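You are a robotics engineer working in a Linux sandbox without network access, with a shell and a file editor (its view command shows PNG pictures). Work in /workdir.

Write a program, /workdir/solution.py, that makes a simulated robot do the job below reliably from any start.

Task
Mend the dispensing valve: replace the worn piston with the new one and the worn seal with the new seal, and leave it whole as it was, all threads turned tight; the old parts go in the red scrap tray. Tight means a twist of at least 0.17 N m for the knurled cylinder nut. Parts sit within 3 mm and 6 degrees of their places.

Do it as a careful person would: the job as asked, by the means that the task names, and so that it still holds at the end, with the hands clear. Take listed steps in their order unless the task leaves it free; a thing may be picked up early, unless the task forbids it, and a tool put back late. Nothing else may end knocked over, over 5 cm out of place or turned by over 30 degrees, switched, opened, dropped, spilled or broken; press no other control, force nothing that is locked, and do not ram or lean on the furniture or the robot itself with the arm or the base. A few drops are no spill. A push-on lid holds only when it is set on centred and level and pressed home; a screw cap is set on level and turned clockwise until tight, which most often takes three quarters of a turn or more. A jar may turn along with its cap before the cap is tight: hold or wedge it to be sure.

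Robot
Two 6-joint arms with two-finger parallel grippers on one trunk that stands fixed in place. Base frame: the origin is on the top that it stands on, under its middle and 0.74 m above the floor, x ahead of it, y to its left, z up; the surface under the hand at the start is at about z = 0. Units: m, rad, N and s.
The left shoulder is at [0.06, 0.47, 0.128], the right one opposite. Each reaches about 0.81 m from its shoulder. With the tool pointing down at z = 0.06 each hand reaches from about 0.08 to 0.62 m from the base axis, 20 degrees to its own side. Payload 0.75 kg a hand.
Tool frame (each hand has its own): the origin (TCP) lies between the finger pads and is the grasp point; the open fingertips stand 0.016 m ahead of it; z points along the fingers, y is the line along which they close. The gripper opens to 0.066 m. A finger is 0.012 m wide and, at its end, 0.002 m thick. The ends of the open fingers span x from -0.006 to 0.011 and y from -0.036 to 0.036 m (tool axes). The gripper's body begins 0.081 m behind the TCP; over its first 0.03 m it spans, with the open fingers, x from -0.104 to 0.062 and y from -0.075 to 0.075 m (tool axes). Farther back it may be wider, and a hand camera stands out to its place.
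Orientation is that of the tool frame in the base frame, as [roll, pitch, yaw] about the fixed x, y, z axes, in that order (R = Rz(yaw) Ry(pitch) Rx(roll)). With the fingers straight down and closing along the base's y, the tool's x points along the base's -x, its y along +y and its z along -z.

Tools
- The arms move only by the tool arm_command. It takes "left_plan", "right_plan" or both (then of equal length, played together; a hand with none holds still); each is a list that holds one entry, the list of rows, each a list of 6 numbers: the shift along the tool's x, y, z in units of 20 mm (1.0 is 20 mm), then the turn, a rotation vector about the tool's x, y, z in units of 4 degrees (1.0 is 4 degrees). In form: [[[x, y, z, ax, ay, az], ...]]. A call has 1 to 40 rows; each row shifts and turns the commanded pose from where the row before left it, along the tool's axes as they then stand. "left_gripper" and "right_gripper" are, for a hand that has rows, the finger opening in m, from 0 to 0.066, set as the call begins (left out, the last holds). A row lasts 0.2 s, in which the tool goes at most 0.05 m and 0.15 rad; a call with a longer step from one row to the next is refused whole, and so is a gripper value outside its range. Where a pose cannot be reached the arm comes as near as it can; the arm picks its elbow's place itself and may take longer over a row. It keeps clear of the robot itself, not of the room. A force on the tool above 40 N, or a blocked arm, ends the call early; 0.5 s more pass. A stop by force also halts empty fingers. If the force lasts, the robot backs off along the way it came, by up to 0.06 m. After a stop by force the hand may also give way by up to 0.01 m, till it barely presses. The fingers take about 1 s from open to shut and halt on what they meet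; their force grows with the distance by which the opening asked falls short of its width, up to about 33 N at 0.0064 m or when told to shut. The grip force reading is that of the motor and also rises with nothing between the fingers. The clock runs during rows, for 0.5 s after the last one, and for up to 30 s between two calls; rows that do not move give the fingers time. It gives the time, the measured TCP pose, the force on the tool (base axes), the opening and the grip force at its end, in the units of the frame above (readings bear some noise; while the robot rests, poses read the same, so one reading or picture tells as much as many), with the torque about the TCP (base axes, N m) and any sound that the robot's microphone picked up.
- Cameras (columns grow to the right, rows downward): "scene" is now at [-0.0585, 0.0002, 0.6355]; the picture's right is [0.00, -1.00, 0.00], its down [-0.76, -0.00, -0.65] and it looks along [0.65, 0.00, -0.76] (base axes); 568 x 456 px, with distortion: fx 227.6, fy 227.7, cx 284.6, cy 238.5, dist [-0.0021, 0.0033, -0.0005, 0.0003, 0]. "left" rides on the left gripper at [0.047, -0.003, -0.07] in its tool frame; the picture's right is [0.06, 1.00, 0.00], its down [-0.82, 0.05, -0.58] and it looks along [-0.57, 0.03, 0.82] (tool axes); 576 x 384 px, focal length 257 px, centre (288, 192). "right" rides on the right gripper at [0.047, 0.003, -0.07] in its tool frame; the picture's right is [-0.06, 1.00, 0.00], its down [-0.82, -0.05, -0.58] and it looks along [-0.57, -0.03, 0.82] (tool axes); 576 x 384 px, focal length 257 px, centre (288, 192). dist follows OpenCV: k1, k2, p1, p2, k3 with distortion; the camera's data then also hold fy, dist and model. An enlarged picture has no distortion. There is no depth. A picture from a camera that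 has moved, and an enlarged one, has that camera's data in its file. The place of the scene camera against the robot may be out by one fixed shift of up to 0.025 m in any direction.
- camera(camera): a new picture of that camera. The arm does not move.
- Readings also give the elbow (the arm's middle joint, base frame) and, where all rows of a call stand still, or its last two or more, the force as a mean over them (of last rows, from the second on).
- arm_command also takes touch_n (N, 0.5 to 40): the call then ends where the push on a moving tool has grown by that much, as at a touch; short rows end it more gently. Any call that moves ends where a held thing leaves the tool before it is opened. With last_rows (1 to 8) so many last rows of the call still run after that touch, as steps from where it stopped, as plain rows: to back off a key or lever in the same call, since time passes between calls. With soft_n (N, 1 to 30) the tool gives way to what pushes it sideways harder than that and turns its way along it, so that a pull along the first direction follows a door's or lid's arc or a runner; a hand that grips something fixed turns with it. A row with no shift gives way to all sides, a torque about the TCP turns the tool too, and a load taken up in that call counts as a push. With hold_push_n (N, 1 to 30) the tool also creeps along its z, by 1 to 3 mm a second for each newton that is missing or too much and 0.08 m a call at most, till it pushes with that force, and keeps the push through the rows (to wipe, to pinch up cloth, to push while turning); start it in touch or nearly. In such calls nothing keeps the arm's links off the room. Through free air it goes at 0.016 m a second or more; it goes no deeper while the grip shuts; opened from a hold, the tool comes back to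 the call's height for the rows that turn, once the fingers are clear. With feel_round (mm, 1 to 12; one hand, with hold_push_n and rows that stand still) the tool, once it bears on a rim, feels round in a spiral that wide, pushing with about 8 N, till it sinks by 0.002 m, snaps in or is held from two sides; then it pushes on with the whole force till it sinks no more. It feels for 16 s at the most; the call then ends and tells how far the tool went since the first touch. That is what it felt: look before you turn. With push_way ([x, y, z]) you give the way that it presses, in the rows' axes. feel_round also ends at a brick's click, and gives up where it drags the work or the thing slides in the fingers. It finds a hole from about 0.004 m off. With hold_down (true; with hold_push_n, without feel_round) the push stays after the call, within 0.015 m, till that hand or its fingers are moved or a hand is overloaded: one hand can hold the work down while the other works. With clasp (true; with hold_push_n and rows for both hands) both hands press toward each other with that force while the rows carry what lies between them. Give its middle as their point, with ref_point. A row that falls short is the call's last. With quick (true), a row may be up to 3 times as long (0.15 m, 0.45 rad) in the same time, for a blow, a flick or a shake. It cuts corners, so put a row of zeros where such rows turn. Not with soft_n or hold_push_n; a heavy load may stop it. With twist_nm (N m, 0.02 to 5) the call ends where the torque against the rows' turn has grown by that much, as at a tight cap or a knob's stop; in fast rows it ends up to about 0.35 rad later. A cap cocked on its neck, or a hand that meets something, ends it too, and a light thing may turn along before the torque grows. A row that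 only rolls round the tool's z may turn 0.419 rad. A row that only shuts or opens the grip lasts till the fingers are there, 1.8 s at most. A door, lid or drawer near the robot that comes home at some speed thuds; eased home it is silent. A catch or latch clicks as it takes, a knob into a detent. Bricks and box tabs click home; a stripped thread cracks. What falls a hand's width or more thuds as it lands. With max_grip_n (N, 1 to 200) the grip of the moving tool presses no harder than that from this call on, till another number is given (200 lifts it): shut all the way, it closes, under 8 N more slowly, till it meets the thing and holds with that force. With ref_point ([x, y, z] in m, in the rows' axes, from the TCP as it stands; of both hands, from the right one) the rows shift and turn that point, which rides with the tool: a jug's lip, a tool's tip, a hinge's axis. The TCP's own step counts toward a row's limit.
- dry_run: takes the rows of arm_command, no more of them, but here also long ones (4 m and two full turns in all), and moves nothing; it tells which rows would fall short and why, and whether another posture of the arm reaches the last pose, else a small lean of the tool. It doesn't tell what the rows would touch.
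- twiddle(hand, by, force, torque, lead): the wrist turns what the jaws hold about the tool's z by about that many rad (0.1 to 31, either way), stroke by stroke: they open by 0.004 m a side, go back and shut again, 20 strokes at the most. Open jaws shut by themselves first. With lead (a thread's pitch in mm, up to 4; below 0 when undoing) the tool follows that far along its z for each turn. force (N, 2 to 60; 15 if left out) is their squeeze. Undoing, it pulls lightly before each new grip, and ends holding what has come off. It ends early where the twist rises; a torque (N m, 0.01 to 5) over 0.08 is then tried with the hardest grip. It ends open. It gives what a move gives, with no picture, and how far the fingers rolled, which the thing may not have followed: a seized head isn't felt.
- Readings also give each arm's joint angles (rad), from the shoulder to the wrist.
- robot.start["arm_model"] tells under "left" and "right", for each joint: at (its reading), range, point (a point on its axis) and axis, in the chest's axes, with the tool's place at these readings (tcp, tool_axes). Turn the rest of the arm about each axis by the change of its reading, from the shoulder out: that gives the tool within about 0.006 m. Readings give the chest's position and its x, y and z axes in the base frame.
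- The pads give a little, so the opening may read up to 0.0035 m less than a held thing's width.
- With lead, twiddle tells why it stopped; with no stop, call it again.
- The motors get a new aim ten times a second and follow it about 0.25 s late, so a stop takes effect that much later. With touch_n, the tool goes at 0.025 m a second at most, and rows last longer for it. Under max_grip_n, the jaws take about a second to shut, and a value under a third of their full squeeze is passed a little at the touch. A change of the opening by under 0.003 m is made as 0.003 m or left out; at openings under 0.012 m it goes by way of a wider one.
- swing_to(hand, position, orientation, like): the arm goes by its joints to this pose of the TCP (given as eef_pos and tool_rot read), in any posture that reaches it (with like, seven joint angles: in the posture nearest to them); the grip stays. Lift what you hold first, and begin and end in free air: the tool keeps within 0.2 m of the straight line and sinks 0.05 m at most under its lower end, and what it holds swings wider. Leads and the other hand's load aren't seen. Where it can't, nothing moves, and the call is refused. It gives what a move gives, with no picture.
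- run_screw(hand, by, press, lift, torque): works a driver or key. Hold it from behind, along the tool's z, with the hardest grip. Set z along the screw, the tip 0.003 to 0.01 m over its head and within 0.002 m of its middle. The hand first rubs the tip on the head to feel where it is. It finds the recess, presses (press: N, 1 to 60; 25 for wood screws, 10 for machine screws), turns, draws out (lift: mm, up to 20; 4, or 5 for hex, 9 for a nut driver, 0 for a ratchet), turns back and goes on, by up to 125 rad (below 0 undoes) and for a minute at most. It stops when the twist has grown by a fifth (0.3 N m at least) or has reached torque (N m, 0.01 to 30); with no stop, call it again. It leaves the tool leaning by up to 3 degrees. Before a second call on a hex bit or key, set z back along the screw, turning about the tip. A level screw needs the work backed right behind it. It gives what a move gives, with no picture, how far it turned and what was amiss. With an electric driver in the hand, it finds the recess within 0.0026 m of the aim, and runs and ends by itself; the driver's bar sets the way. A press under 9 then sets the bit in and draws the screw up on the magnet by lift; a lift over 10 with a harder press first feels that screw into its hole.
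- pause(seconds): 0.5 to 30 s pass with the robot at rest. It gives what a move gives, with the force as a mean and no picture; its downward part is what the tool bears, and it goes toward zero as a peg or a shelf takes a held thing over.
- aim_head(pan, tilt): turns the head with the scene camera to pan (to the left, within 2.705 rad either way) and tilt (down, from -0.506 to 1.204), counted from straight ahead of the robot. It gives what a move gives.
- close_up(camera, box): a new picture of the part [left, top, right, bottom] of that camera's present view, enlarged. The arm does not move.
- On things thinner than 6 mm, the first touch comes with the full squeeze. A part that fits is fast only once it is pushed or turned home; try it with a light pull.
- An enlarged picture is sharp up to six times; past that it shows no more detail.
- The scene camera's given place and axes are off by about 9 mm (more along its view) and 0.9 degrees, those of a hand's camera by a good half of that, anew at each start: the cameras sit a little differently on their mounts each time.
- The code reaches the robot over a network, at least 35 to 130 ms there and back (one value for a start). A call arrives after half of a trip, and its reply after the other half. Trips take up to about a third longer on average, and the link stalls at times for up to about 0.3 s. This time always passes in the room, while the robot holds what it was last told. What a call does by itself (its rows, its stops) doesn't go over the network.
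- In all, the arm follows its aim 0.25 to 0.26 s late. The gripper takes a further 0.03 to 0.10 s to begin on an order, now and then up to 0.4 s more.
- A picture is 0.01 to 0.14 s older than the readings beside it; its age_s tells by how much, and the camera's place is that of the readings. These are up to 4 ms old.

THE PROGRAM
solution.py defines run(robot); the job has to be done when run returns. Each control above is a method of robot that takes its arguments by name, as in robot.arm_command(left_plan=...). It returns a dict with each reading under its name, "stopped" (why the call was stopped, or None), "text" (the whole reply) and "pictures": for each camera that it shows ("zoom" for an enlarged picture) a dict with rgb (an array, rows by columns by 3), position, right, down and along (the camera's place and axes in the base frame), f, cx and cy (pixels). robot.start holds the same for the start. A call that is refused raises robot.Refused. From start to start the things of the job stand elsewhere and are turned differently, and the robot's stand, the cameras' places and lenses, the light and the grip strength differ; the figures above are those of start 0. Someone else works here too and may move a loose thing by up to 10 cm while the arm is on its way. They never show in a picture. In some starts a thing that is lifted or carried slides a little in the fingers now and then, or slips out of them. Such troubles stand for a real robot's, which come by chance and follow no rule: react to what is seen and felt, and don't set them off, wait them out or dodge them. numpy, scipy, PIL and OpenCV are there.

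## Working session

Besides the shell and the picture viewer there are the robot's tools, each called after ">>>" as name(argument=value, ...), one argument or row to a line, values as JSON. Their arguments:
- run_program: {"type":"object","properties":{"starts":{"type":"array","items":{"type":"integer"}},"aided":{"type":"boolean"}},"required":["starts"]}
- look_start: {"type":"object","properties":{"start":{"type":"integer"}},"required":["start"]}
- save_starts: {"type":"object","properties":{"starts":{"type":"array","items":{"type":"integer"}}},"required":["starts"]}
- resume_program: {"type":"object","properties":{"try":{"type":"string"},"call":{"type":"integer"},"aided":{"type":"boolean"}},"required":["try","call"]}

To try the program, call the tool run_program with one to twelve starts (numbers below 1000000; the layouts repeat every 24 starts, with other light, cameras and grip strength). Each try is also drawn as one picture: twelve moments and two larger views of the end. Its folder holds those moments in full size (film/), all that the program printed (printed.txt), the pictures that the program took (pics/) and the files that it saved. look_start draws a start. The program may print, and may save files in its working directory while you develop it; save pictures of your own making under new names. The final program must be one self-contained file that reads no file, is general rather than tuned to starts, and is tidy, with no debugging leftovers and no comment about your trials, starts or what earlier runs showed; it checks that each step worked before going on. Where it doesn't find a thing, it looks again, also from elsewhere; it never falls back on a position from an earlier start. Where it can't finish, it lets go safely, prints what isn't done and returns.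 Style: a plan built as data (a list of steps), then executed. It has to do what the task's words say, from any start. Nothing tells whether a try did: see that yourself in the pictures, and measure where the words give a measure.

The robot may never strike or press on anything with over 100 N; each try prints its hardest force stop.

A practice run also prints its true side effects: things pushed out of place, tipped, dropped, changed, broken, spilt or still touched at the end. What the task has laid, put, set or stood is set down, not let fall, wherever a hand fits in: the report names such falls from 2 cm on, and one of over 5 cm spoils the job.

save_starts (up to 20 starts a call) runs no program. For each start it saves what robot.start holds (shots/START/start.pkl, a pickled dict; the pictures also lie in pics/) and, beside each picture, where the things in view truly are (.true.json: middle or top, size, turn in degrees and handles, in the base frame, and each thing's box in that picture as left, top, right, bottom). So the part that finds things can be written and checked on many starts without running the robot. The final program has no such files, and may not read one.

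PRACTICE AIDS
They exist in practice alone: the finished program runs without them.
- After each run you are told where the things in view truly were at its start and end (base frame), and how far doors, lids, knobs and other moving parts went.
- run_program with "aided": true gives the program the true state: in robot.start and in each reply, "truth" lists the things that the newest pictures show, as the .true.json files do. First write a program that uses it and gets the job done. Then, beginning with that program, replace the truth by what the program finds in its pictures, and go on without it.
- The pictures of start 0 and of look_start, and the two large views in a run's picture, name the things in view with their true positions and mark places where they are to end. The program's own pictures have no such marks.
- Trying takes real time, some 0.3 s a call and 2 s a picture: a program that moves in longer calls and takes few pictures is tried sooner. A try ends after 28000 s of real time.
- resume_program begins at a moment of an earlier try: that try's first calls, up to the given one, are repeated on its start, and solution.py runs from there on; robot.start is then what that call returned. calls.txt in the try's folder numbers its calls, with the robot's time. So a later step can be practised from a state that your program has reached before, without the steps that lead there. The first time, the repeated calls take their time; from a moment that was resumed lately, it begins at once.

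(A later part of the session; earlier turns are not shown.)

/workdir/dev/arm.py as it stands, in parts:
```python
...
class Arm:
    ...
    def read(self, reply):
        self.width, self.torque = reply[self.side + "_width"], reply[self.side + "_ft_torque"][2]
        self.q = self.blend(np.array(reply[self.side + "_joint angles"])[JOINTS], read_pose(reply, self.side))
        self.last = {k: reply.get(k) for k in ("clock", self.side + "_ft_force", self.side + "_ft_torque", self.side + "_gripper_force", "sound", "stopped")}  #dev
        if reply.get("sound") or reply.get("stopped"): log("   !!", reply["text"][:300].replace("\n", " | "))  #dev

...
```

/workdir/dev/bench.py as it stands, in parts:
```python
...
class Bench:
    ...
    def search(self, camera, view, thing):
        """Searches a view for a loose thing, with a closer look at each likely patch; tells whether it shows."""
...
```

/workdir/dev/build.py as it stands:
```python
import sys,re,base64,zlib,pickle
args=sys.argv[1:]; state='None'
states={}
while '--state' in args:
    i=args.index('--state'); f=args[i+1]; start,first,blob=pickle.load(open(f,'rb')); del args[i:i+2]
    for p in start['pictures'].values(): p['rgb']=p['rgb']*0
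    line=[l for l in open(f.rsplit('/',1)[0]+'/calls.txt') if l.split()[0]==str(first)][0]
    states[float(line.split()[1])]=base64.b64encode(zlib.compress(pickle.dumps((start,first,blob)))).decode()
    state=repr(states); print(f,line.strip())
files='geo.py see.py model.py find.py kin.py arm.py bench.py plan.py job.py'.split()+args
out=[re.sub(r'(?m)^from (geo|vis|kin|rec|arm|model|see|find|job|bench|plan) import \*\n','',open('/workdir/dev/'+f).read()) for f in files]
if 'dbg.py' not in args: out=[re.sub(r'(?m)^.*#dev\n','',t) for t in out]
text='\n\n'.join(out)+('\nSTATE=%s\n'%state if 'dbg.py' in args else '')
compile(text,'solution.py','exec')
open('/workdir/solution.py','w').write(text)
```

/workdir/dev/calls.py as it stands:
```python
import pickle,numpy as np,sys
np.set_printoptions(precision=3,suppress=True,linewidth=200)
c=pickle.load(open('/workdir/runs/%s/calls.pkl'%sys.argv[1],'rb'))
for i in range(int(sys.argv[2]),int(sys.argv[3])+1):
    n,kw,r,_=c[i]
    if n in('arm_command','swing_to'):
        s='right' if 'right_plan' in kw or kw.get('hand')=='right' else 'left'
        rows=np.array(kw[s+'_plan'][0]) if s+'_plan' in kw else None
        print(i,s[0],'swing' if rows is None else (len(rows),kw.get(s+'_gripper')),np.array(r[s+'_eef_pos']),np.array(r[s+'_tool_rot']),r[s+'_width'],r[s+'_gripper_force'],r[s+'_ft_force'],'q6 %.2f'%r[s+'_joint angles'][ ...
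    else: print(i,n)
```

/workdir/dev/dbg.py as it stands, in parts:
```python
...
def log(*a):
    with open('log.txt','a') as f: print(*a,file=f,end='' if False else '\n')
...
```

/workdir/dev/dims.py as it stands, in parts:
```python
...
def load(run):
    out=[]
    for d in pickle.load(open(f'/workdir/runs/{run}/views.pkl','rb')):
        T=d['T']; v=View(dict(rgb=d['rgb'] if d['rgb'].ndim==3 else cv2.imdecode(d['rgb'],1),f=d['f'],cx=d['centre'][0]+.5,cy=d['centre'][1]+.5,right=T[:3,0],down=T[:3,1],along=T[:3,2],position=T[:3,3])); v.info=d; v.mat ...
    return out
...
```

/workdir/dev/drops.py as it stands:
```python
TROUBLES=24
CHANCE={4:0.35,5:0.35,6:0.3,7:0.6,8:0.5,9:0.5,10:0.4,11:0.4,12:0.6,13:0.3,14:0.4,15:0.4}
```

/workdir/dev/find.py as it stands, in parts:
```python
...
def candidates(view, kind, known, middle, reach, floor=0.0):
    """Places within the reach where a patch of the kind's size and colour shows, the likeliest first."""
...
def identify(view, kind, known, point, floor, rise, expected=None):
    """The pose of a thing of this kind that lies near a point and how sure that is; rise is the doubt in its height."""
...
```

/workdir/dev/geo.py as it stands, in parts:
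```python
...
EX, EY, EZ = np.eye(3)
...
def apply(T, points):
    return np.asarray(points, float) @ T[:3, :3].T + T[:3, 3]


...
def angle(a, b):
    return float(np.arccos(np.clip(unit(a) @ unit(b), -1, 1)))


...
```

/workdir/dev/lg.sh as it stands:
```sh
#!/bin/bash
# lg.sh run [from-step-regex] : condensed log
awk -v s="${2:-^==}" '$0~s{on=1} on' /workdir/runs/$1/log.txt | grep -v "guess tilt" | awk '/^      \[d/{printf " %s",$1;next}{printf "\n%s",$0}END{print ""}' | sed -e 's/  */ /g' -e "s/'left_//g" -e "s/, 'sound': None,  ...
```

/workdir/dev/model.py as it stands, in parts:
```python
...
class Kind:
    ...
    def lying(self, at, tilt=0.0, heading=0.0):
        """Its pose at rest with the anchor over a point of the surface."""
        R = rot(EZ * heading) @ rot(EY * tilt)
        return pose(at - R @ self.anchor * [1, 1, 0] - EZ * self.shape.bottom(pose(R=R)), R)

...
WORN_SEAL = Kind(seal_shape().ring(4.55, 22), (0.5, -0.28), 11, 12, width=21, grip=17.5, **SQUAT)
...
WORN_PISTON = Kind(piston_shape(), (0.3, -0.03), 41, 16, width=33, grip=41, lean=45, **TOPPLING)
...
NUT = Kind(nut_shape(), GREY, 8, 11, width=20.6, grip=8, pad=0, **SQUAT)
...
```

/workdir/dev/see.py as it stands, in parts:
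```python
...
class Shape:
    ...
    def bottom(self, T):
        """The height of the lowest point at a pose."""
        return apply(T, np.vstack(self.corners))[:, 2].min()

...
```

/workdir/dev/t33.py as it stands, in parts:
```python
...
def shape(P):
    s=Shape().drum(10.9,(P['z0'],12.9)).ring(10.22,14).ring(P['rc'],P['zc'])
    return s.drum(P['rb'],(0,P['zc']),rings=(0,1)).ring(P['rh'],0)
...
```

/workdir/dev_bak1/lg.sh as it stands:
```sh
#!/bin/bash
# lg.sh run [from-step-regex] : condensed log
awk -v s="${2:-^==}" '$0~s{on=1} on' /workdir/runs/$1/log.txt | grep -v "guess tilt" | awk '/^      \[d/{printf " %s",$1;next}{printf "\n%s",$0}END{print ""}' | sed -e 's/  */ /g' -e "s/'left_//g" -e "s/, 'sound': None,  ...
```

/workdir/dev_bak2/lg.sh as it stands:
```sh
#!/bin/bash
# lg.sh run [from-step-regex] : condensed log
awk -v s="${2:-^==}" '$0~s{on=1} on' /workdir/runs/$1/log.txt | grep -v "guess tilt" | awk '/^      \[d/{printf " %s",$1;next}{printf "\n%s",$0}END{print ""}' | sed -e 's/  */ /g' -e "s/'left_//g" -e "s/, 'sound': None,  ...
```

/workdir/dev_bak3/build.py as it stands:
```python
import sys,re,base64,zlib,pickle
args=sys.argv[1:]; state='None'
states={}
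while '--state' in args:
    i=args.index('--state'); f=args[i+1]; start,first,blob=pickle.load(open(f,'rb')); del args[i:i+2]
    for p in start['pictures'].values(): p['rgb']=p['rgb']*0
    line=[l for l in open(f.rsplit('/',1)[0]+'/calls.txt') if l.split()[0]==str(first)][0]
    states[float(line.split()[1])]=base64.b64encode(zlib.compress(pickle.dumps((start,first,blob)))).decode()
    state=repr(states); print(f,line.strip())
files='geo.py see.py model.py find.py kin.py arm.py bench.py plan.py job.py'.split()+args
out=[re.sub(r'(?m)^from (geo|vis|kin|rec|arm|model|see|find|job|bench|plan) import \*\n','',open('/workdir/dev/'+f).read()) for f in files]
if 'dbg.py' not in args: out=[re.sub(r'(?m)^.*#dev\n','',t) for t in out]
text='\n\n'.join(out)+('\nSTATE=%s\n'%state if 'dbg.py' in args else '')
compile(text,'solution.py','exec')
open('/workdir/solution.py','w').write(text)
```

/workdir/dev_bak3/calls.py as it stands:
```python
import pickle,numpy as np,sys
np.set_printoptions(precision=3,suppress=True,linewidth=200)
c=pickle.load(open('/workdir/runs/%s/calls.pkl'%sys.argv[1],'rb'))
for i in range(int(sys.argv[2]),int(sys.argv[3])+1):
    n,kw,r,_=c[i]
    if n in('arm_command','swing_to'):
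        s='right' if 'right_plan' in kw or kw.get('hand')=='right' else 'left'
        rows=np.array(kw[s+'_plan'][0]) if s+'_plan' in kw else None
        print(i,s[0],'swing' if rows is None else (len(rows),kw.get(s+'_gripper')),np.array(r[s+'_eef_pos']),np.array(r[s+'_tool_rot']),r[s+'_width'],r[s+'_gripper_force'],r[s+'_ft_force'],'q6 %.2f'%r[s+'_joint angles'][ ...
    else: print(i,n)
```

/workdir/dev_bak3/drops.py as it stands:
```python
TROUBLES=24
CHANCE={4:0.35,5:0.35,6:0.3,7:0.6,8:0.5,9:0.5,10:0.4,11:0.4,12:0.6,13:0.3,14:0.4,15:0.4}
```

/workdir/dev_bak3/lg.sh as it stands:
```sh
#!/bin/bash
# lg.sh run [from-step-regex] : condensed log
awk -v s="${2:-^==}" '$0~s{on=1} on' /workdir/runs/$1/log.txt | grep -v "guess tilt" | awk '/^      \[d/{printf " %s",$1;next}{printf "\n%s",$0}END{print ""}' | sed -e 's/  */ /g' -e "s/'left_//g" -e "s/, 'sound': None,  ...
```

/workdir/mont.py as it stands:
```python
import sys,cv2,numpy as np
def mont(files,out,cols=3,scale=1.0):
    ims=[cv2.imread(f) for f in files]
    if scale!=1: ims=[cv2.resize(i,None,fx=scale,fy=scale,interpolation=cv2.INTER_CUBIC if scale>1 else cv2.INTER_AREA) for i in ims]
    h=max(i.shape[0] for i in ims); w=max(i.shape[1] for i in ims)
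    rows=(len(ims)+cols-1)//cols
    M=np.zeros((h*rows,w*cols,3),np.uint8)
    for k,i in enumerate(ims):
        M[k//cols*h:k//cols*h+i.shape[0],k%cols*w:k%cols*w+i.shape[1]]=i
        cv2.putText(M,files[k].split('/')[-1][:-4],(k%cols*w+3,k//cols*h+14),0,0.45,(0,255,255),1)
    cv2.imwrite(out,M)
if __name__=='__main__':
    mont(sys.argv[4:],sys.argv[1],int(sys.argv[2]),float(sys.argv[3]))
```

View /workdir/pics/a.png

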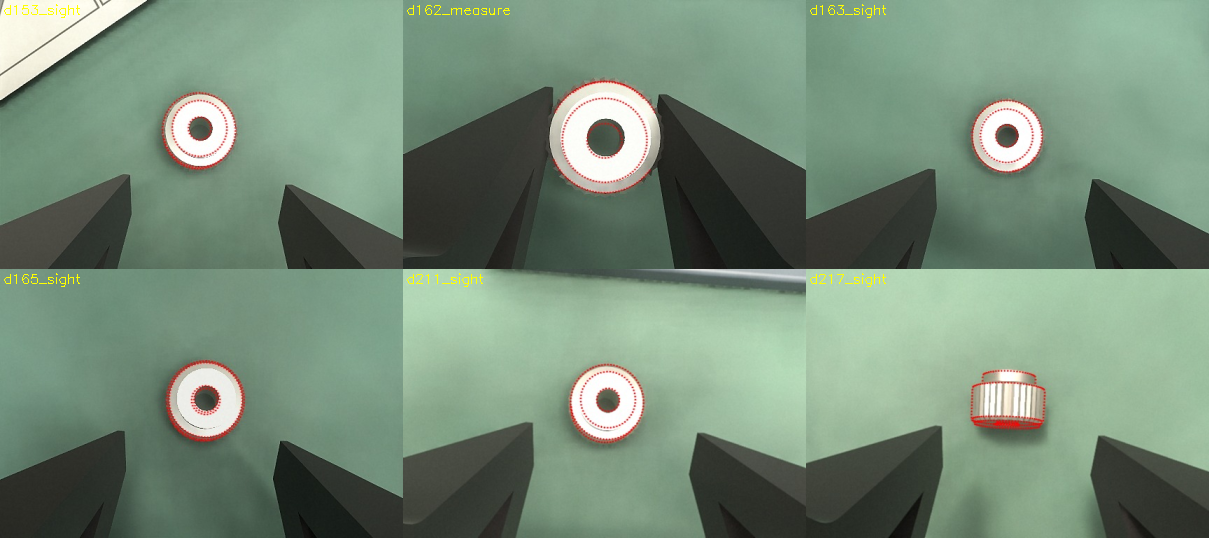

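```bash
cd /workdir/dev; cat > t34.py <<'E'
import builtins,re,sys,time
builtins.log=lambda *a:0; builtins.keep=lambda *a,**k:0
from dims import *
from bench import *
for run,ns in (('040_start129',(31,144,153,157,159,163,165,167)),('038_start120',(47,211,215,217,221))):
    A=load(run)
    for n in ns:
        v=A[n-1]; k=NUT; T0=v.info['poses'][0]; known=[(eval(s),T) for s,T in v.info['others']]
        p=apply(T0,k.anchor); out=[]
        for e in (None,k.lying(p*[1,1,0],0),k.lying(p*[1,1,0],np.pi)):
            s,T=identify(v,k,known,np.r_[p[:2],0.007],0,0.003,e)
            out.append('t%.0f %.2f z%.1f'%(np.degrees(angle(T[:3,2],EZ)),s,k.shape.bottom(T)*1000))
        print(n,' | '.join(out))
E
python3 t34.py
```

```text
31 t0 0.85 z-0.7 | t0 1.11 z-0.7 | t0 0.85 z-0.7
144 t0 0.90 z0.4 | t0 1.17 z0.4 | t0 0.90 z0.4
153 t180 0.85 z2.0 | t180 1.03 z1.8 | t180 1.10 z1.9
157 t180 0.92 z0.8 | t180 1.13 z0.8 | t180 1.20 z0.8
159 t180 0.88 z0.9 | t180 1.09 z0.8 | t180 1.14 z0.9
163 t180 0.86 z1.0 | t180 1.08 z0.9 | t180 1.11 z1.0
165 t180 0.90 z1.0 | t180 1.09 z0.9 | t180 1.17 z1.0
167 t179 0.83 z1.1 | t179 0.83 z1.1 | t179 1.08 z1.1
47 t0 0.82 z0.5 | t0 1.05 z0.5 | t0 0.82 z0.5
211 t180 0.72 z3.0 | t0 0.69 z-5.5 | t179 0.69 z-1.8
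215 t89 0.79 z2.1 | t89 0.79 z2.1 | t89 0.79 z2.1
217 t91 0.62 z0.2 | t91 0.62 z0.2 | t91 0.62 z0.2
221 t0 0.83 z1.1 | t0 1.07 z1.1 | t0 0.83 z1.1
```

```bash
cd /workdir/dev; python3 build.py dbg.py drops.py
```

```text
(no output)
```

>>> run_program(
  starts=[131,132],
)

```text
start 131: the program ran to its end; ended at 1272 s after 855 calls; force stops 0; side effects: none; picture: runs/041_start131/film.png
truly, at the start (base frame, m): new seal middle [0.384, -0.017, 0.011], turned 65.0 degrees; new piston middle [0.118, -0.053, 0.025], turned -109.0 degrees; blue air cylinder middle [0.25, 0.05, 0.098], turned -90.0 degrees; knurled cylinder nut middle [0.25, 0.079, 0.131], turned -90.0 degrees; knurled cylinder nut middle [0.25, 0.021, 0.131], turned -90.0 degrees; scrap top [0.25, 0.315, 0.004], turned -90.0 degrees; red scrap tray middle [0.25, 0.315, 0.014], turned -90.0 degrees; valve leaflet middle [0.536, 0.169, 0.133], turned -92.0 degrees; blue valve coil middle [0.293, -0.385, 0.016], turned -90.0 degrees; knurled coil nut middle [0.385, -0.466, 0.007], turned -90.0 degrees; knurled coil nut middle [0.385, -0.408, 0.007], turned -90.0 degrees; black valve coil middle [0.201, -0.385, 0.016], turned -90.0 degrees; manifold bar middle [0.222, -0.6, 0.035], turned -90.0 degrees; black valve coil middle [0.293, -0.323, 0.016], turned -90.0 degrees; knurled coil nut middle [0.385, -0.35, 0.007], turned -90.0 degrees; blue valve coil middle [0.201, -0.323, 0.016], turned -90.0 degrees
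truly, at the end (base frame, m): new seal middle [0.384, -0.017, 0.011], turned 65.0 degrees; new piston middle [0.118, -0.053, 0.025], turned -109.0 degrees; yellow return spring middle [0.058, -0.011, 0.01], turned -90.0 degrees; blue air cylinder middle [0.251, 0.189, 0.026], turned -60.0 degrees; knurled cylinder nut middle [0.152, 0.15, 0.007], turned 15.0 degrees; knurled cylinder nut middle [0.331, 0.171, 0.007], turned 148.0 degrees; worn piston middle [0.288, 0.347, 0.021], turned 90.0 degrees; worn seal middle [0.25, 0.051, 0.074], turned -90.0 degrees; scrap top [0.252, 0.313, 0.004], turned -91.0 degrees; blue valve coil middle [0.293, -0.385, 0.016], turned -90.0 degrees; knurled coil nut middle [0.385, -0.466, 0.007], turned -90.0 degrees; black valve coil middle [0.201, -0.385, 0.016], turned -90.0 degrees; knurled coil nut middle [0.385, -0.408, 0.007], turned -90.0 degrees; manifold bar middle [0.222, -0.6, 0.035], turned -90.0 degrees; black valve coil middle [0.293, -0.323, 0.016], turned -90.0 degrees; knurled coil nut middle [0.385, -0.35, 0.007], turned -90.0 degrees
Trouble: induced.
Trouble: induced.
Trouble: the worn piston is nowhere to be seen.
Trouble: the worn piston is nowhere to be seen.
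Trouble: the worn piston is nowhere to be seen.
Trouble: the worn piston is nowhere to be seen.
Trouble: the worn piston is nowhere to be seen.
Trouble: the worn piston is nowhere to be seen.
Trouble: the worn piston is nowhere to be seen.
NOT DONE put the worn piston in the tray

start 132: the program ran to its end; ended at 679 s after 430 calls; force stops 0; side effects: dv old seal was dropped, not set down; picture: runs/041_start132/film.png
truly, at the start (base frame, m): new seal middle [0.319, 0.178, 0.011], turned 51.0 degrees; new piston middle [0.234, -0.035, 0.029], turned -57.0 degrees; blue air cylinder middle [0.3, 0.05, 0.098], turned -90.0 degrees; knurled cylinder nut middle [0.3, 0.079, 0.131], turned -90.0 degrees; knurled cylinder nut middle [0.3, 0.021, 0.131], turned -90.0 degrees; scrap top [0.3, 0.315, 0.004], turned -90.0 degrees; red scrap tray middle [0.3, 0.315, 0.014], turned -90.0 degrees; black valve coil middle [0.251, -0.385, 0.016], turned -90.0 degrees; blue valve coil middle [0.343, -0.385, 0.016], turned -90.0 degrees; manifold bar middle [0.272, -0.6, 0.035], turned -90.0 degrees; knurled coil nut middle [0.435, -0.466, 0.007], turned -90.0 degrees; blue valve coil middle [0.251, -0.323, 0.016], turned -90.0 degrees; black valve coil middle [0.343, -0.323, 0.016], turned -90.0 degrees; knurled coil nut middle [0.435, -0.408, 0.007], turned -90.0 degrees; knurled coil nut middle [0.435, -0.35, 0.007], turned -90.0 degrees; valve leaflet middle [0.579, 0.081, 0.133], turned -96.0 degrees
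truly, at the end (base frame, m): new seal middle [0.318, 0.178, 0.011], turned 51.0 degrees; new piston middle [0.234, -0.035, 0.029], turned -57.0 degrees; yellow return spring middle [0.471, 0.105, 0.01], turned -94.0 degrees; blue air cylinder middle [0.038, 0.147, 0.026], turned -60.0 degrees; knurled cylinder nut middle [0.14, 0.148, 0.007], turned 105.0 degrees; knurled cylinder nut middle [0.221, 0.168, 0.007], turned -2.0 degrees; worn piston middle [0.301, 0.327, 0.017], turned 169.0 degrees; worn seal middle [0.44, 0.377, 0.011], turned -67.0 degrees; scrap top [0.301, 0.314, 0.004], turned -90.0 degrees; black valve coil middle [0.251, -0.385, 0.016], turned -90.0 degrees; blue valve coil middle [0.343, -0.385, 0.016], turned -90.0 degrees; manifold bar middle [0.272, -0.6, 0.035], turned -90.0 degrees; blue valve coil middle [0.251, -0.323, 0.016], turned -90.0 degrees; knurled coil nut middle [0.435, -0.466, 0.007], turned -90.0 degrees; black valve coil middle [0.343, -0.323, 0.016], turned -90.0 degrees; knurled coil nut middle [0.435, -0.408, 0.007], turned -90.0 degrees
Trouble: induced.
Trouble: induced.
Trouble: induced.
Trouble: the worn piston cannot be got at.
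Trouble: induced.
Trouble: the fingers have missed the worn seal.
Trouble: the fingers have missed the worn seal.
Trouble: the fingers have missed the worn seal.
Trouble: the fingers have missed the worn seal.
Trouble: the fingers have missed the worn seal.
Trouble: the fingers have missed the worn seal.
Trouble: the fingers have missed the worn seal.
NOT DONE put the worn seal in the tray
```

```bash
cd /workdir/dev; W=130 ./lg.sh 041_start131 '^== 8' | head -70
```

```text
== 8 put the worn piston in the tray call 221 t 400 [d064]
 tray amiss 0 of 4419 [d065]
 tray amiss 0 of 4419 [d066]
 tray amiss 0 of 4419
 travel t 409 miss [ 0.6 1.14 -2.33 3.9 0.19 4.58] q [ 1.09 -0.01 1.97 0.18 0.65 -0.31]
 look share 0.84 n 367 [ 0.14 -0.1 -0.18 0.56 -1.2 -2.73] [d067]
 measure worn piston share 0.80 n 391 [-0.11 0.01 0.04 -1.38 -1.5 0. ] [d068]
 move t 413 miss [-2.53 -0.65 -1.55 2.63 4.46 -5.39] w 0.0470 F [-1.3, 3.0, 1.1]
 look share 0.79 n 428 [ 0.41 0.16 0.01 0.66 -0.58 1.2 ] [d069]
 move t 415 miss [-0.47 -0.66 -0.84 0.78 -1.06 -2.68] w 0.0470 F [0.7, -2.8, -2.4]
 move t 422 miss [-0.25 -0.5 -5.13 10.11 4.1 6.19] w 0.0326 F [-0.1, 0.9, -4.5]
 measure worn piston share 0.78 n 467 [ 0.26 0.34 0.83 -78.87 -22.1 -0.24] [d070]
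 !! out of step [ -3.23 10.22 5.51 11.03 0.43 -20.89] [ 2.03 -14.65 -1.57 0.35 -7.09 5.42]
 !! INDUCED DROP worn piston [ 24.75 228.08 100.03] tilt 56
 TROUBLE induced | call 238 [d071]
 seek worn piston [-26.67 18.67 97. ] sure 0.08 [d072]
 seek worn piston [-26.67 -21.33 97. ] sure 0.00 [d073]
 seek worn piston [-116.43 367.18 25. ] sure -0.03 [d074]
 seek worn piston [182.24 84.51 25. ] sure -0.04 [d075]
 seek worn piston [182.24 151.18 25. ] sure -0.01 [d076]
 seek worn piston [184.91 225.84 25. ] sure -0.00 [d077]
 seek worn piston [184.91 297.84 25. ] sure 0.38 [d078]
 seek worn piston [-160. 324.67 25. ] sure -0.03 [d079]
 seek worn piston [-218.67 322. 25. ] sure -0.07 [d080]
 seek worn piston [ 26.67 -368.67 25. ] sure -0.00 [d081]
 seek worn piston [181.33 -70. 25. ] sure 0.13 [d082]
 seek worn piston [352. 324.67 25. ] sure -0.13 [d083]
 tray amiss 0 of 17901 [d084]
 seek worn piston [-26.67 18.67 97. ] sure 0.08 [d085]
 seek worn piston [-26.67 -21.33 97. ] sure -0.00 [d086]
 seek worn piston [-116.43 367.18 25. ] sure -0.03 [d087]
 seek worn piston [182.24 84.51 25. ] sure -0.04 [d088]
 seek worn piston [182.24 151.18 25. ] sure -0.01 [d089]
 seek worn piston [184.91 297.84 25. ] sure 0.38 [d090]
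 seek worn piston [184.91 228.51 25. ] sure -0.00 [d091]
 seek worn piston [-160. 324.67 25. ] sure -0.03 [d092]
 seek worn piston [-218.67 319.33 25. ] sure -0.07 [d093]
 seek worn piston [181.33 -70. 25. ] sure 0.12 [d094]
 seek worn piston [ 26.67 -368.67 25. ] sure 0.02 [d095]
 seek worn piston [352. -80.67 25. ] sure 0.12 [d096]
 tray amiss 0 of 17901 [d097]
 seek worn piston [-26.67 18.67 97. ] sure 0.08 [d098]
 seek worn piston [-29.33 -21.33 97. ] sure 0.02 [d099]
 seek worn piston [-116.43 367.18 25. ] sure -0.03 [d100]
 seek worn piston [179.57 84.51 25. ] sure -0.04 [d101]
 seek worn piston [182.24 151.18 25. ] sure -0.01 [d102]
 seek worn piston [184.91 297.84 25. ] sure 0.35 [d103]
 seek worn piston [184.91 223.18 25. ] sure -0.00 [d104]
 seek worn piston [-160. 324.67 25. ] sure -0.03 [d105]
 seek worn piston [-218.67 322. 25. ] sure -0.07 [d106]
 seek worn piston [181.33 -70. 25. ] sure 0.12 [d107]
 seek worn piston [ 26.67 -368.67 25. ] sure -0.01 [d108]
 seek worn piston [352. -80.67 25. ] sure 0.12 [d109]
 tray amiss 0 of 19386
 travel t 485 miss [ 1.42 2.65 2.38 2.96 -4.08 0.12] q [-0.04 -0.46 2.13 0.51 1.5 -1.66]
 seek worn piston [ 8. 37.33 97. ] sure 0.11 [d110]
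 seek worn piston [184.91 129.84 25. ] sure 0.21 [d111]
 seek worn piston [184.91 185.84 25. ] sure 0.19 [d112]
 seek worn piston [-341.33 -382. 25. ] sure -0.18 [d113]
 seek worn piston [ 352. -382. 25.] sure -0.14 [d114]
 seek worn piston [ 210.67 -374. 25. ] sure 0.08 [d115]
 seek worn piston [184. -11.33 25. ] sure 0.14 [d116]
 seek worn piston [192. 130. 25.] sure 0.20 [d117]
 travel t 502 miss [-1.92 -0.26 -6.1 10.29 12.46 -6.07] q [ 0.97 -0.16 1.86 0.01 0.92 0.02]
 seek worn piston [ 5.33 2.67 97. ] sure 0.05 [d118]
 seek worn piston [184.91 84.51 25. ] sure 0.13 [d119]
 seek worn piston [184.91 113.84 25. ] sure 0.11 [d120]
 seek worn piston [ 349.33 -392.67 25. ] sure -0.17 [d121]
 seek worn piston [ 213.33 -392.67 25. ] sure -0.03 [d122]
```

```bash
cd /workdir/dev; W=130 ./lg.sh 041_start132 '^== 9' | head -50
```

```text
== 9 put the worn seal in the tray call 317 t 506 [d140]
 tray amiss 0 of 16830 [d141]
 tray amiss 0 of 16830 [d142]
 tray amiss 0 of 16830
 travel t 531 miss [-4.28 -0.59 -4. 7.53 8.26 -1.47] q [ 1.05 0.46 1.23 0.01 1.45 -0.5 ]
 look share 0.84 n 276 [-0.23 0.14 -0.01 -1.96 1.77 -0.36] [d143]
 measure worn seal share 0.99 n 162 [ -0.22 0.98 0.03 -0.86 -11.51 -0.09] [d144]
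 move t 534 miss [ 0.92 -0.43 -1.81 -3.77 1.02 1.79] w 0.0344 F [1.1, -3.1, 1.0]
 look share 0.81 n 243 [ 0.09 -0.08 0.08 0.56 -0.57 -0.93] [d145]
 move t 536 miss [ 0.49 0.89 -1.6 5.06 0.51 0.39] w 0.0344 F [4.4, -7.0, 0.5]
 move t 538 miss [ 0.4 -0.31 -0.51 0.22 -0.48 0.21] w 0.0344 F [1.8, -3.0, -1.8]
 move t 544 miss [-0.63 1.24 -1.73 5.83 0.64 -1.85] w 0.0206 F [0.8, -2.2, -1.8]
 measure worn seal share 0.89 n 223 [ 0.61 1.12 0.4 -38.87 -6.31 0.08] [d146]
 !! INDUCED DROP worn seal [ -0.96 3.5 177.5 ] tilt 5
 TROUBLE induced | call 334 [d147]
 tray amiss 0 of 17487 [d148]
 tray amiss 0 of 17487 [d149]
 tray amiss 0 of 17487
 travel t 556 miss [-0.42 1.83 0.98 -0.41 -2.31 -0.27] q [ 1.05 0.46 1.23 0.01 1.45 -0.5 ]
 look share 0.77 n 276 [ 0.07 -0.11 -0.04 0.32 0.69 0.07] [d150]
 measure worn seal share 0.74 n 164 [-0.17 4.03 0.92 -7.95 4.83 -0.02] [d151]
 move t 559 miss [ 0.32 -1.48 1.3 -1.37 0.83 -0.79] w 0.0340 F [0.1, 0.3, 0.6]
 look share 0.81 n 245 [-0.03 0.02 0.12 -1.9 -1.15 -0.03] [d152]
 move t 561 miss [-0.98 0.95 -1.35 2.25 1.31 -1.18] w 0.0340 F [-1.9, 3.7, -3.2]
 move t 563 miss [-0.28 -0.04 -0.04 -0.33 -0.44 -0.63] w 0.0340 F [-2.7, 3.7, -2.3]
 TROUBLE the fingers have missed the worn seal | call 347
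 move t 569 miss [ 0.35 -0.24 -2.75 4.24 1.23 -0.08] w 0.0340 F [6.7, -11.3, 1.3] [d153]
 tray amiss 0 of 17487 [d154]
 tray amiss 0 of 17487 [d155]
 tray amiss 0 of 17487
 travel t 575 miss [ 0.13 1.21 3.71 -1.6 -3.56 -0.12] q [ 1.05 0.46 1.22 0.01 1.45 -0.5 ]
 look share 0.82 n 270 [ 0.16 -0.07 0.05 2.49 1.02 -0.1 ] [d156]
 measure worn seal share 0.76 n 213 [-0.13 3.97 0.41 -7.47 5.37 -0.01] [d157]
 move t 578 miss [ 0.63 -1.19 1.09 -4.98 -3.15 -1.03] w 0.0340 F [-2.9, 4.8, -1.5]
 look share 0.80 n 246 [-0.06 0.21 -0.1 -1.22 -0.74 0.63] [d158]
 move t 580 miss [-0.51 1.09 -1.01 3.97 2.05 -0.34] w 0.0340 F [-2.4, 4.1, -1.0]
 move t 582 miss [ 0.13 -0.03 0.49 -1.18 1.22 0.27] w 0.0340 F [-1.5, 1.2, -0.4]
 TROUBLE the fingers have missed the worn seal | call 361
 move t 588 miss [-0.42 -0.03 -1.85 1.7 1.35 -0.86] w 0.0340 F [2.9, -5.0, -2.6] [d159]
 tray amiss 0 of 17487 [d160]
 tray amiss 0 of 17487 [d161]
 tray amiss 0 of 17487
 travel t 594 miss [-0.03 -0.17 0.57 -0.52 1.07 -0.67] q [ 1.05 0.46 1.22 0.01 1.46 -0.5 ]
 look share 0.83 n 273 [ 0.05 -0.29 -0.07 0.48 0.72 -1.02] [d162]
 measure worn seal share 0.77 n 169 [-0.08 3.85 -0.21 -6.26 4.62 -0. ] [d163]
 move t 597 miss [ 0.35 -0.67 1.73 -2.81 -0.95 5.02] w 0.0340 F [-0.2, 0.2, 0.1]
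 look share 0.79 n 253 [-0.28 0.26 0.16 0.53 -0.56 -0.43] [d164]
 move t 599 miss [ 0.2 -0.36 0.38 -1.75 -3.17 -2.75] w 0.0340 F [-2.0, 1.9, 0.8]
 TROUBLE the fingers have missed the worn seal | call 374
```

```bash
cd /workdir; R=runs/041_start131; Q=runs/041_start132; python3 mont.py pics/a.png 3 0.75 $R/d071_glance.jpg $R/d084_glance.jpg $Q/d144_measure.jpg $Q/d151_measure.jpg $Q/d157_measure.jpg $Q/d150_look.jpg
```

```text
(no output)
```

View /workdir/pics/a.png

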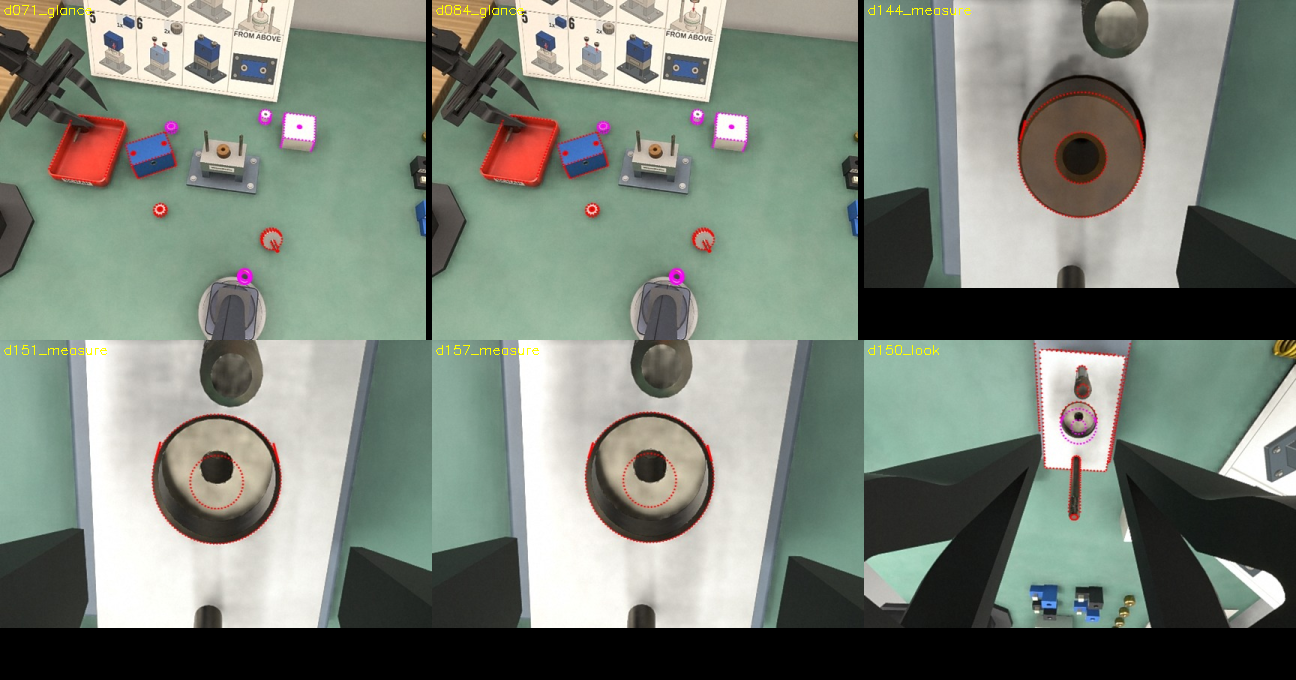

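```bash
cd /workdir/dev; cat > t35.py <<'E'
import re,glob,collections,numpy as np
D=collections.defaultdict(list)
for f in glob.glob('../runs/03[4-7]_*/log.txt')+glob.glob('../runs/040_*/log.txt'):
    L=[l for l in open(f).read().split('\n') if '[d' not in l]; step=0
    for z,a,b in zip(L,L[1:],L[2:]):
        if a.startswith('=='): step=int(a.split()[1])
        m=re.match(r'\s+measure (.*?) share (\S+) n \d+ \[(.*?)\]',b)
        w=re.search(r' w (\S+)',z)
        if m and a.strip().startswith('look') and not(step>=10 and 'move' in z and abs(float(w[1])-{'new seal':.0205,'new piston':.0325,'spring':.019,'cylinder':.0477}.get(m[1],.0205))<.003):
            g=np.array(m[3].split(),float); D[m[1],step>=10].append((float(m[2]),np.hypot(g[0],g[1]),f[8:20]))
for k,v in sorted(D.items()):
    s=np.array([x[0] for x in v]); o=np.array([x[1] for x in v])
    print(k,len(v),'share',np.percentile(s,[0,5,50]).round(2),'off',np.percentile(o,[50,95,100]).round(1),max(v,key=lambda x:x[1])[2])
E
python3 t35.py; grep -h "sight worn" ../runs/03[4-7]_*/log.txt ../runs/040_*/log.txt | awk '{print $3,$5}' | sort | awk '{printf "%s:%s ",substr($1,1,1),$2}'; ls ../runs/041_start131/pics | sed -n '108,118p' | tr '\n' ' '; python3 calls.py 041_start131 283 290 | cut -c1-100
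```

```text
('cylinder', False) 26 share [0.86 0.88 0.92] off [0.1 0.1 0.1] 036_start110
('cylinder', True) 24 share [0.8  0.84 0.9 ] off [0.1 0.3 0.5] 040_start128
('left nut', False) 40 share [0.88 0.88 0.91] off [0.2 0.5 0.6] 036_start90/
('left nut', True) 28 share [0.87 0.87 0.9 ] off [0.4 0.8 0.8] 034_start85/
('new piston', False) 2 share [0.86 0.86 0.88] off [0.3 0.5 0.5] 035_start88/
('new piston', True) 28 share [0.8  0.84 0.93] off [0.2 1.  1.6] 040_start130
('new seal', True) 51 share [0.89 0.91 0.97] off [0.4 0.8 4.6] 040_start128
('right nut', False) 31 share [0.87 0.88 0.91] off [0.2 1.1 1.8] 037_start107
('right nut', True) 37 share [0.74 0.76 0.92] off [0.4 0.7 0.9] 034_start85/
('spring', False) 26 share [0.87 0.87 0.92] off [0.1 0.2 0.5] 037_start102
('spring', True) 26 share [0.82 0.86 0.94] off [0.3 1.2 2.2] 040_start130
('worn piston', False) 26 share [0.76 0.77 0.8 ] off [0.1 0.3 0.4] 036_start94/
('worn seal', False) 27 share [0.84 0.86 0.94] off [0.9 1.8 2. ] 037_start107
p:0.11 p:0.25 p:0.72 p:0.73 p:0.73 p:0.73 p:0.74 p:0.75 p:0.76 p:0.76 p:0.77 p:0.77 p:0.77 p:0.81 p:0.83 p:0.84 p:0.85 p:0.90 p:0.91 p:0.93 p:0.93 p:0.98 p:0.98 p:0.99 p:1.00 p:1.00 p:1.02 s:0.35 s:0.93 s:0.99 s:1.01 s:1.05 s:1.06 s:1.06 s:1.06 s:1.09 s:1.10 s:1.10 s:1.11 s:1.11 s:1.12 s:1.12 s:1.12 s:1.13 s:1.14 s:1.15 s:1.15 s:1.16 s:1.16 s:1.18 s:1.18 s:1.18 s:1.18 s:1.18 s:1.18 s:1.19 s:1.19 s:1.19 s:1.20 203_zoom.png 206_zoom.json 206_zoom.png 211_zoom.json 211_zoom.png 212_zoom.json 212_zoom.png 213_zoom.json 213_zoom.png 216_left.json 216_left.png 283 camera
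284 close_up
285 close_up
286 close_up
287 close_up
288 close_up
289 close_up
290 close_up
```

```bash
cd /workdir/dev; ls ../runs/041_start131/pics | grep -E "left.png|right.png" | awk -F_ '$1>240 && $1<340' | tr '\n' ' '; grep -n "travel" ../runs/041_start131/log.txt | sed -n '20,32p' | cut -c1-140; cat ck.py
```

```text
256_left.png 263_left.png 266_left.png 322_left.png 333_left.png 929:   travel t 546 miss [-1.52  1.31 -3.1  12.8  11.67  1.79] q [ 0.92 -0.65  2.25  0.43  1.25 -1.02]
1014:   travel t 560 miss [ 1.41 -1.23 -0.32  6.98  1.36 -3.28] q [1.51 0.05 1.63 0.01 0.95 0.02]
1237:   travel t 600 miss [-0.73  0.17 -3.7   4.22  1.24  5.78] q [-0.04 -0.46  2.13  0.51  1.5  -1.66]
1347:   travel t 617 miss [ 0.51 -0.78 -4.31 11.7  14.97  6.34] q [ 0.97 -0.16  1.86  0.01  0.92  0.02]
1447:   travel t 632 miss [-1.87 -0.22 -1.82  2.24  2.89 -3.46] q [1.18 0.2  1.42 0.01 1.   0.02]
1492:   travel t 643 miss [ -1.52   0.97   5.73  -3.93 -24.22   3.4 ] q [ 0.22 -0.65  2.25  0.43  1.25 -1.02]
1605:   travel t 659 miss [-0.13 -2.38 -3.96 14.77  8.95 -0.34] q [ 0.92 -0.65  2.25  0.43  1.25 -1.02]
1690:   travel t 673 miss [ 3.72  1.94 -2.68  9.4   2.05  1.56] q [1.51 0.05 1.63 0.01 0.95 0.02]
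1913:   travel t 714 miss [-0.22  0.84 -0.64  1.38 -0.61  2.35] q [-0.04 -0.46  2.13  0.51  1.5  -1.66]
2032:   travel t 731 miss [-2.95 -1.7  -4.21  8.35 11.54  2.18] q [ 0.97 -0.16  1.86  0.01  0.92  0.02]
2131:   travel t 746 miss [ 3.56 -0.83 -2.95  0.61 -2.48 -4.49] q [1.18 0.2  1.42 0.01 1.   0.02]
2162:   travel t 755 miss [ -2.71  -2.05   3.01  -3.4  -12.43  -0.78] q [ 0.22 -0.65  2.25  0.43  1.25 -1.02]
2275:   travel t 773 miss [ 1.15  0.   -0.7   2.79 -2.16  1.2 ] q [ 0.92 -0.65  2.25  0.43  1.25 -1.02]
"""load a checkpoint offline: from ck import *; b=load('../runs/X/ck_...pkl')"""
import re,sys,types,pickle,io,glob
src=[re.sub(r'(?m)^from (geo|vis|kin|rec|arm|model|see|find|job|bench|plan) import \*\n','',open('/workdir/dev/'+f).read()) for f in 'geo.py see.py model.py find.py kin.py arm.py bench.py plan.py job.py'.split()]
exec(compile('\n'.join(src),'all','exec'),globals())
log=lambda *a:0; keep=lambda *a,**k:0
np.set_printoptions(precision=2,suppress=True,linewidth=200)
class Rb: pass
def load(run,step):
    start,first,blob=pickle.load(open(glob.glob('/workdir/runs/%s/ck_s%02d_*.pkl'%(run,step))[0],'rb')); r=Rb(); r.start=start
    class U(pickle.Unpickler):
        def persistent_load(self,k): return r if k=='robot' else globals()[k[2:]]
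    b=U(io.BytesIO(blob)).load()[1]
    for t in b.things.values(): t.__dict__.setdefault('was',None); t.__dict__.setdefault('margin',MARGIN)
    return b
def why(arm,tools,width,cloud,floor):
    sh=apply(arm.base,arm.chain.points[1]); q=arm.angles(tools[0])
    return 'slant %.2f stretch %.3f room %s q %s fore %s'%(angle(tools[0][:3,2],-EZ),max(np.linalg.norm(apply(t,-EZ*WRIST)-sh) for t in tools),[round(1000*room(t,width,cloud,floor),1) for t in tools],q,None if q is None else (round(forearm_room(arm,q,cloud),3),[bool(handy(arm.angles(t,q))) for t in tools]))
def top(b,name='/workdir/pics/a.png',but=None):
    c=apply(inv(b.left.base),b.cloud(but)); c=c[np.argsort(c[:,2])]; im=np.full((800,1000,3),255,np.uint8)
    for p in apply(inv(b.left.base),b.bare): cv2.circle(im,(int(500-p[1]*1000),int(700-p[0]*1000)),1,(0,200,0),-1)
    for p in c: cv2.circle(im,(int(500-p[1]*1000),int(700-p[0]*1000)),2,(int(255*max(0,1-p[2]/.25)),0,int(255*min(1,max(p[2],0)/.25))),-1)
    cv2.imwrite(name,im)
```

```bash
cd /workdir; R=runs/041_start131; python3 mont.py pics/a.png 2 0.9 $R/pics/256_left.png $R/pics/263_left.png $R/pics/266_left.png $R/pics/322_left.png; grep -nE "^[0-9]+ .*camera" $R/calls.txt | awk -F'[: ]' '$2>238 && $2<345' | cut -c1-80 | tr '\n' ';'
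```

```text
280:280 478.8 s camera;283:283 484.9 s camera;294:294 501.9 s camera;305:305 516.8 s camera;312:312 527.7 s camera;326:326 546.1 s camera;335:335 560.1 s camera;
```

View /workdir/pics/a.png

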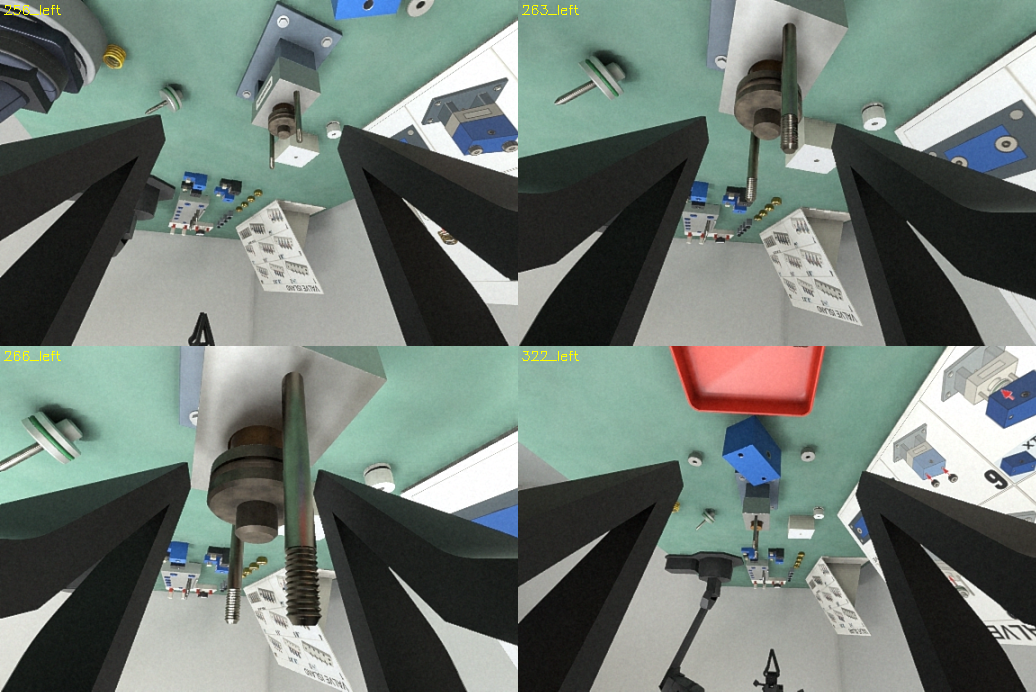

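```bash
cd /workdir/dev; cat > t36.py <<'E'
import builtins,re,sys,time
builtins.log=lambda *a:0; builtins.keep=lambda *a,**k:0
from dims import *
from bench import *
KN={'worn piston':WORN_PISTON,'worn seal':WORN_SEAL}
for run in sys.argv[1:]:
    A=load(run); L=open(f'../runs/{run}/log.txt').read().split('\n'); print(run[4:],end=' ')
    for a,b in zip(L,L[1:]):
        m=re.match(r'\s+sight (.*?) sure (\S+)',a)
        if m and m[1] in KN and float(m[2])>0.5:
            n=int(b.strip()[2:5]); v=A[n-1]; k=KN[m[1]]; T0=v.info['poses'][0]; known=[(eval(s),T) for s,T in v.info['others']]
            p=apply(T0,k.anchor)
            if abs(p[1]-.265)>.06 or abs(p[0])>.05: continue
            c=candidates(v,k,known,p,0.05,0.0); r='none'
            if len(c):
                j=np.argmin(np.linalg.norm((c-p)[:,:2],axis=1))
                s,T=identify(v,k,known,c[j],0.004,0.003); r='%.2f'%s+(' d%.0f a%.0f'%(1000*np.linalg.norm(apply(T,k.anchor)-p),np.degrees(angle(T[:3,2],T0[:3,2]))) if T is not None else '')
            print(m[1][5],n,r,end=' | ')
    print()
E
python3 t36.py 036_start110 036_start90 036_start91 036_start93 037_start102 037_start107 040_start125 040_start128 040_start130 041_start132
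```

```text
start110 p 76 0.77 d0 a0 | s 85 0.91 d0 a0 | 
start90 p 71 0.76 d0 a0 | s 80 0.87 d0 a0 | 
start91 p 72 0.74 d0 a0 | s 87 0.84 d0 a0 | 
start93 p 81 0.84 d0 a0 | s 90 0.90 d0 a0 | 
start102 p 78 0.77 d0 a0 | s 87 0.81 d0 a0 | 
start107 p 78 0.76 d0 a0 | s 87 0.83 d0 a0 | 
start125 p 74 0.77 d0 a0 | s 96 0.91 d0 a0 | 
start128 p 71 0.75 d0 a0 | s 80 0.84 d0 a0 | 
start130 p 89 0.77 d0 a0 | s 112 0.88 d0 a0 | 
start132 
```

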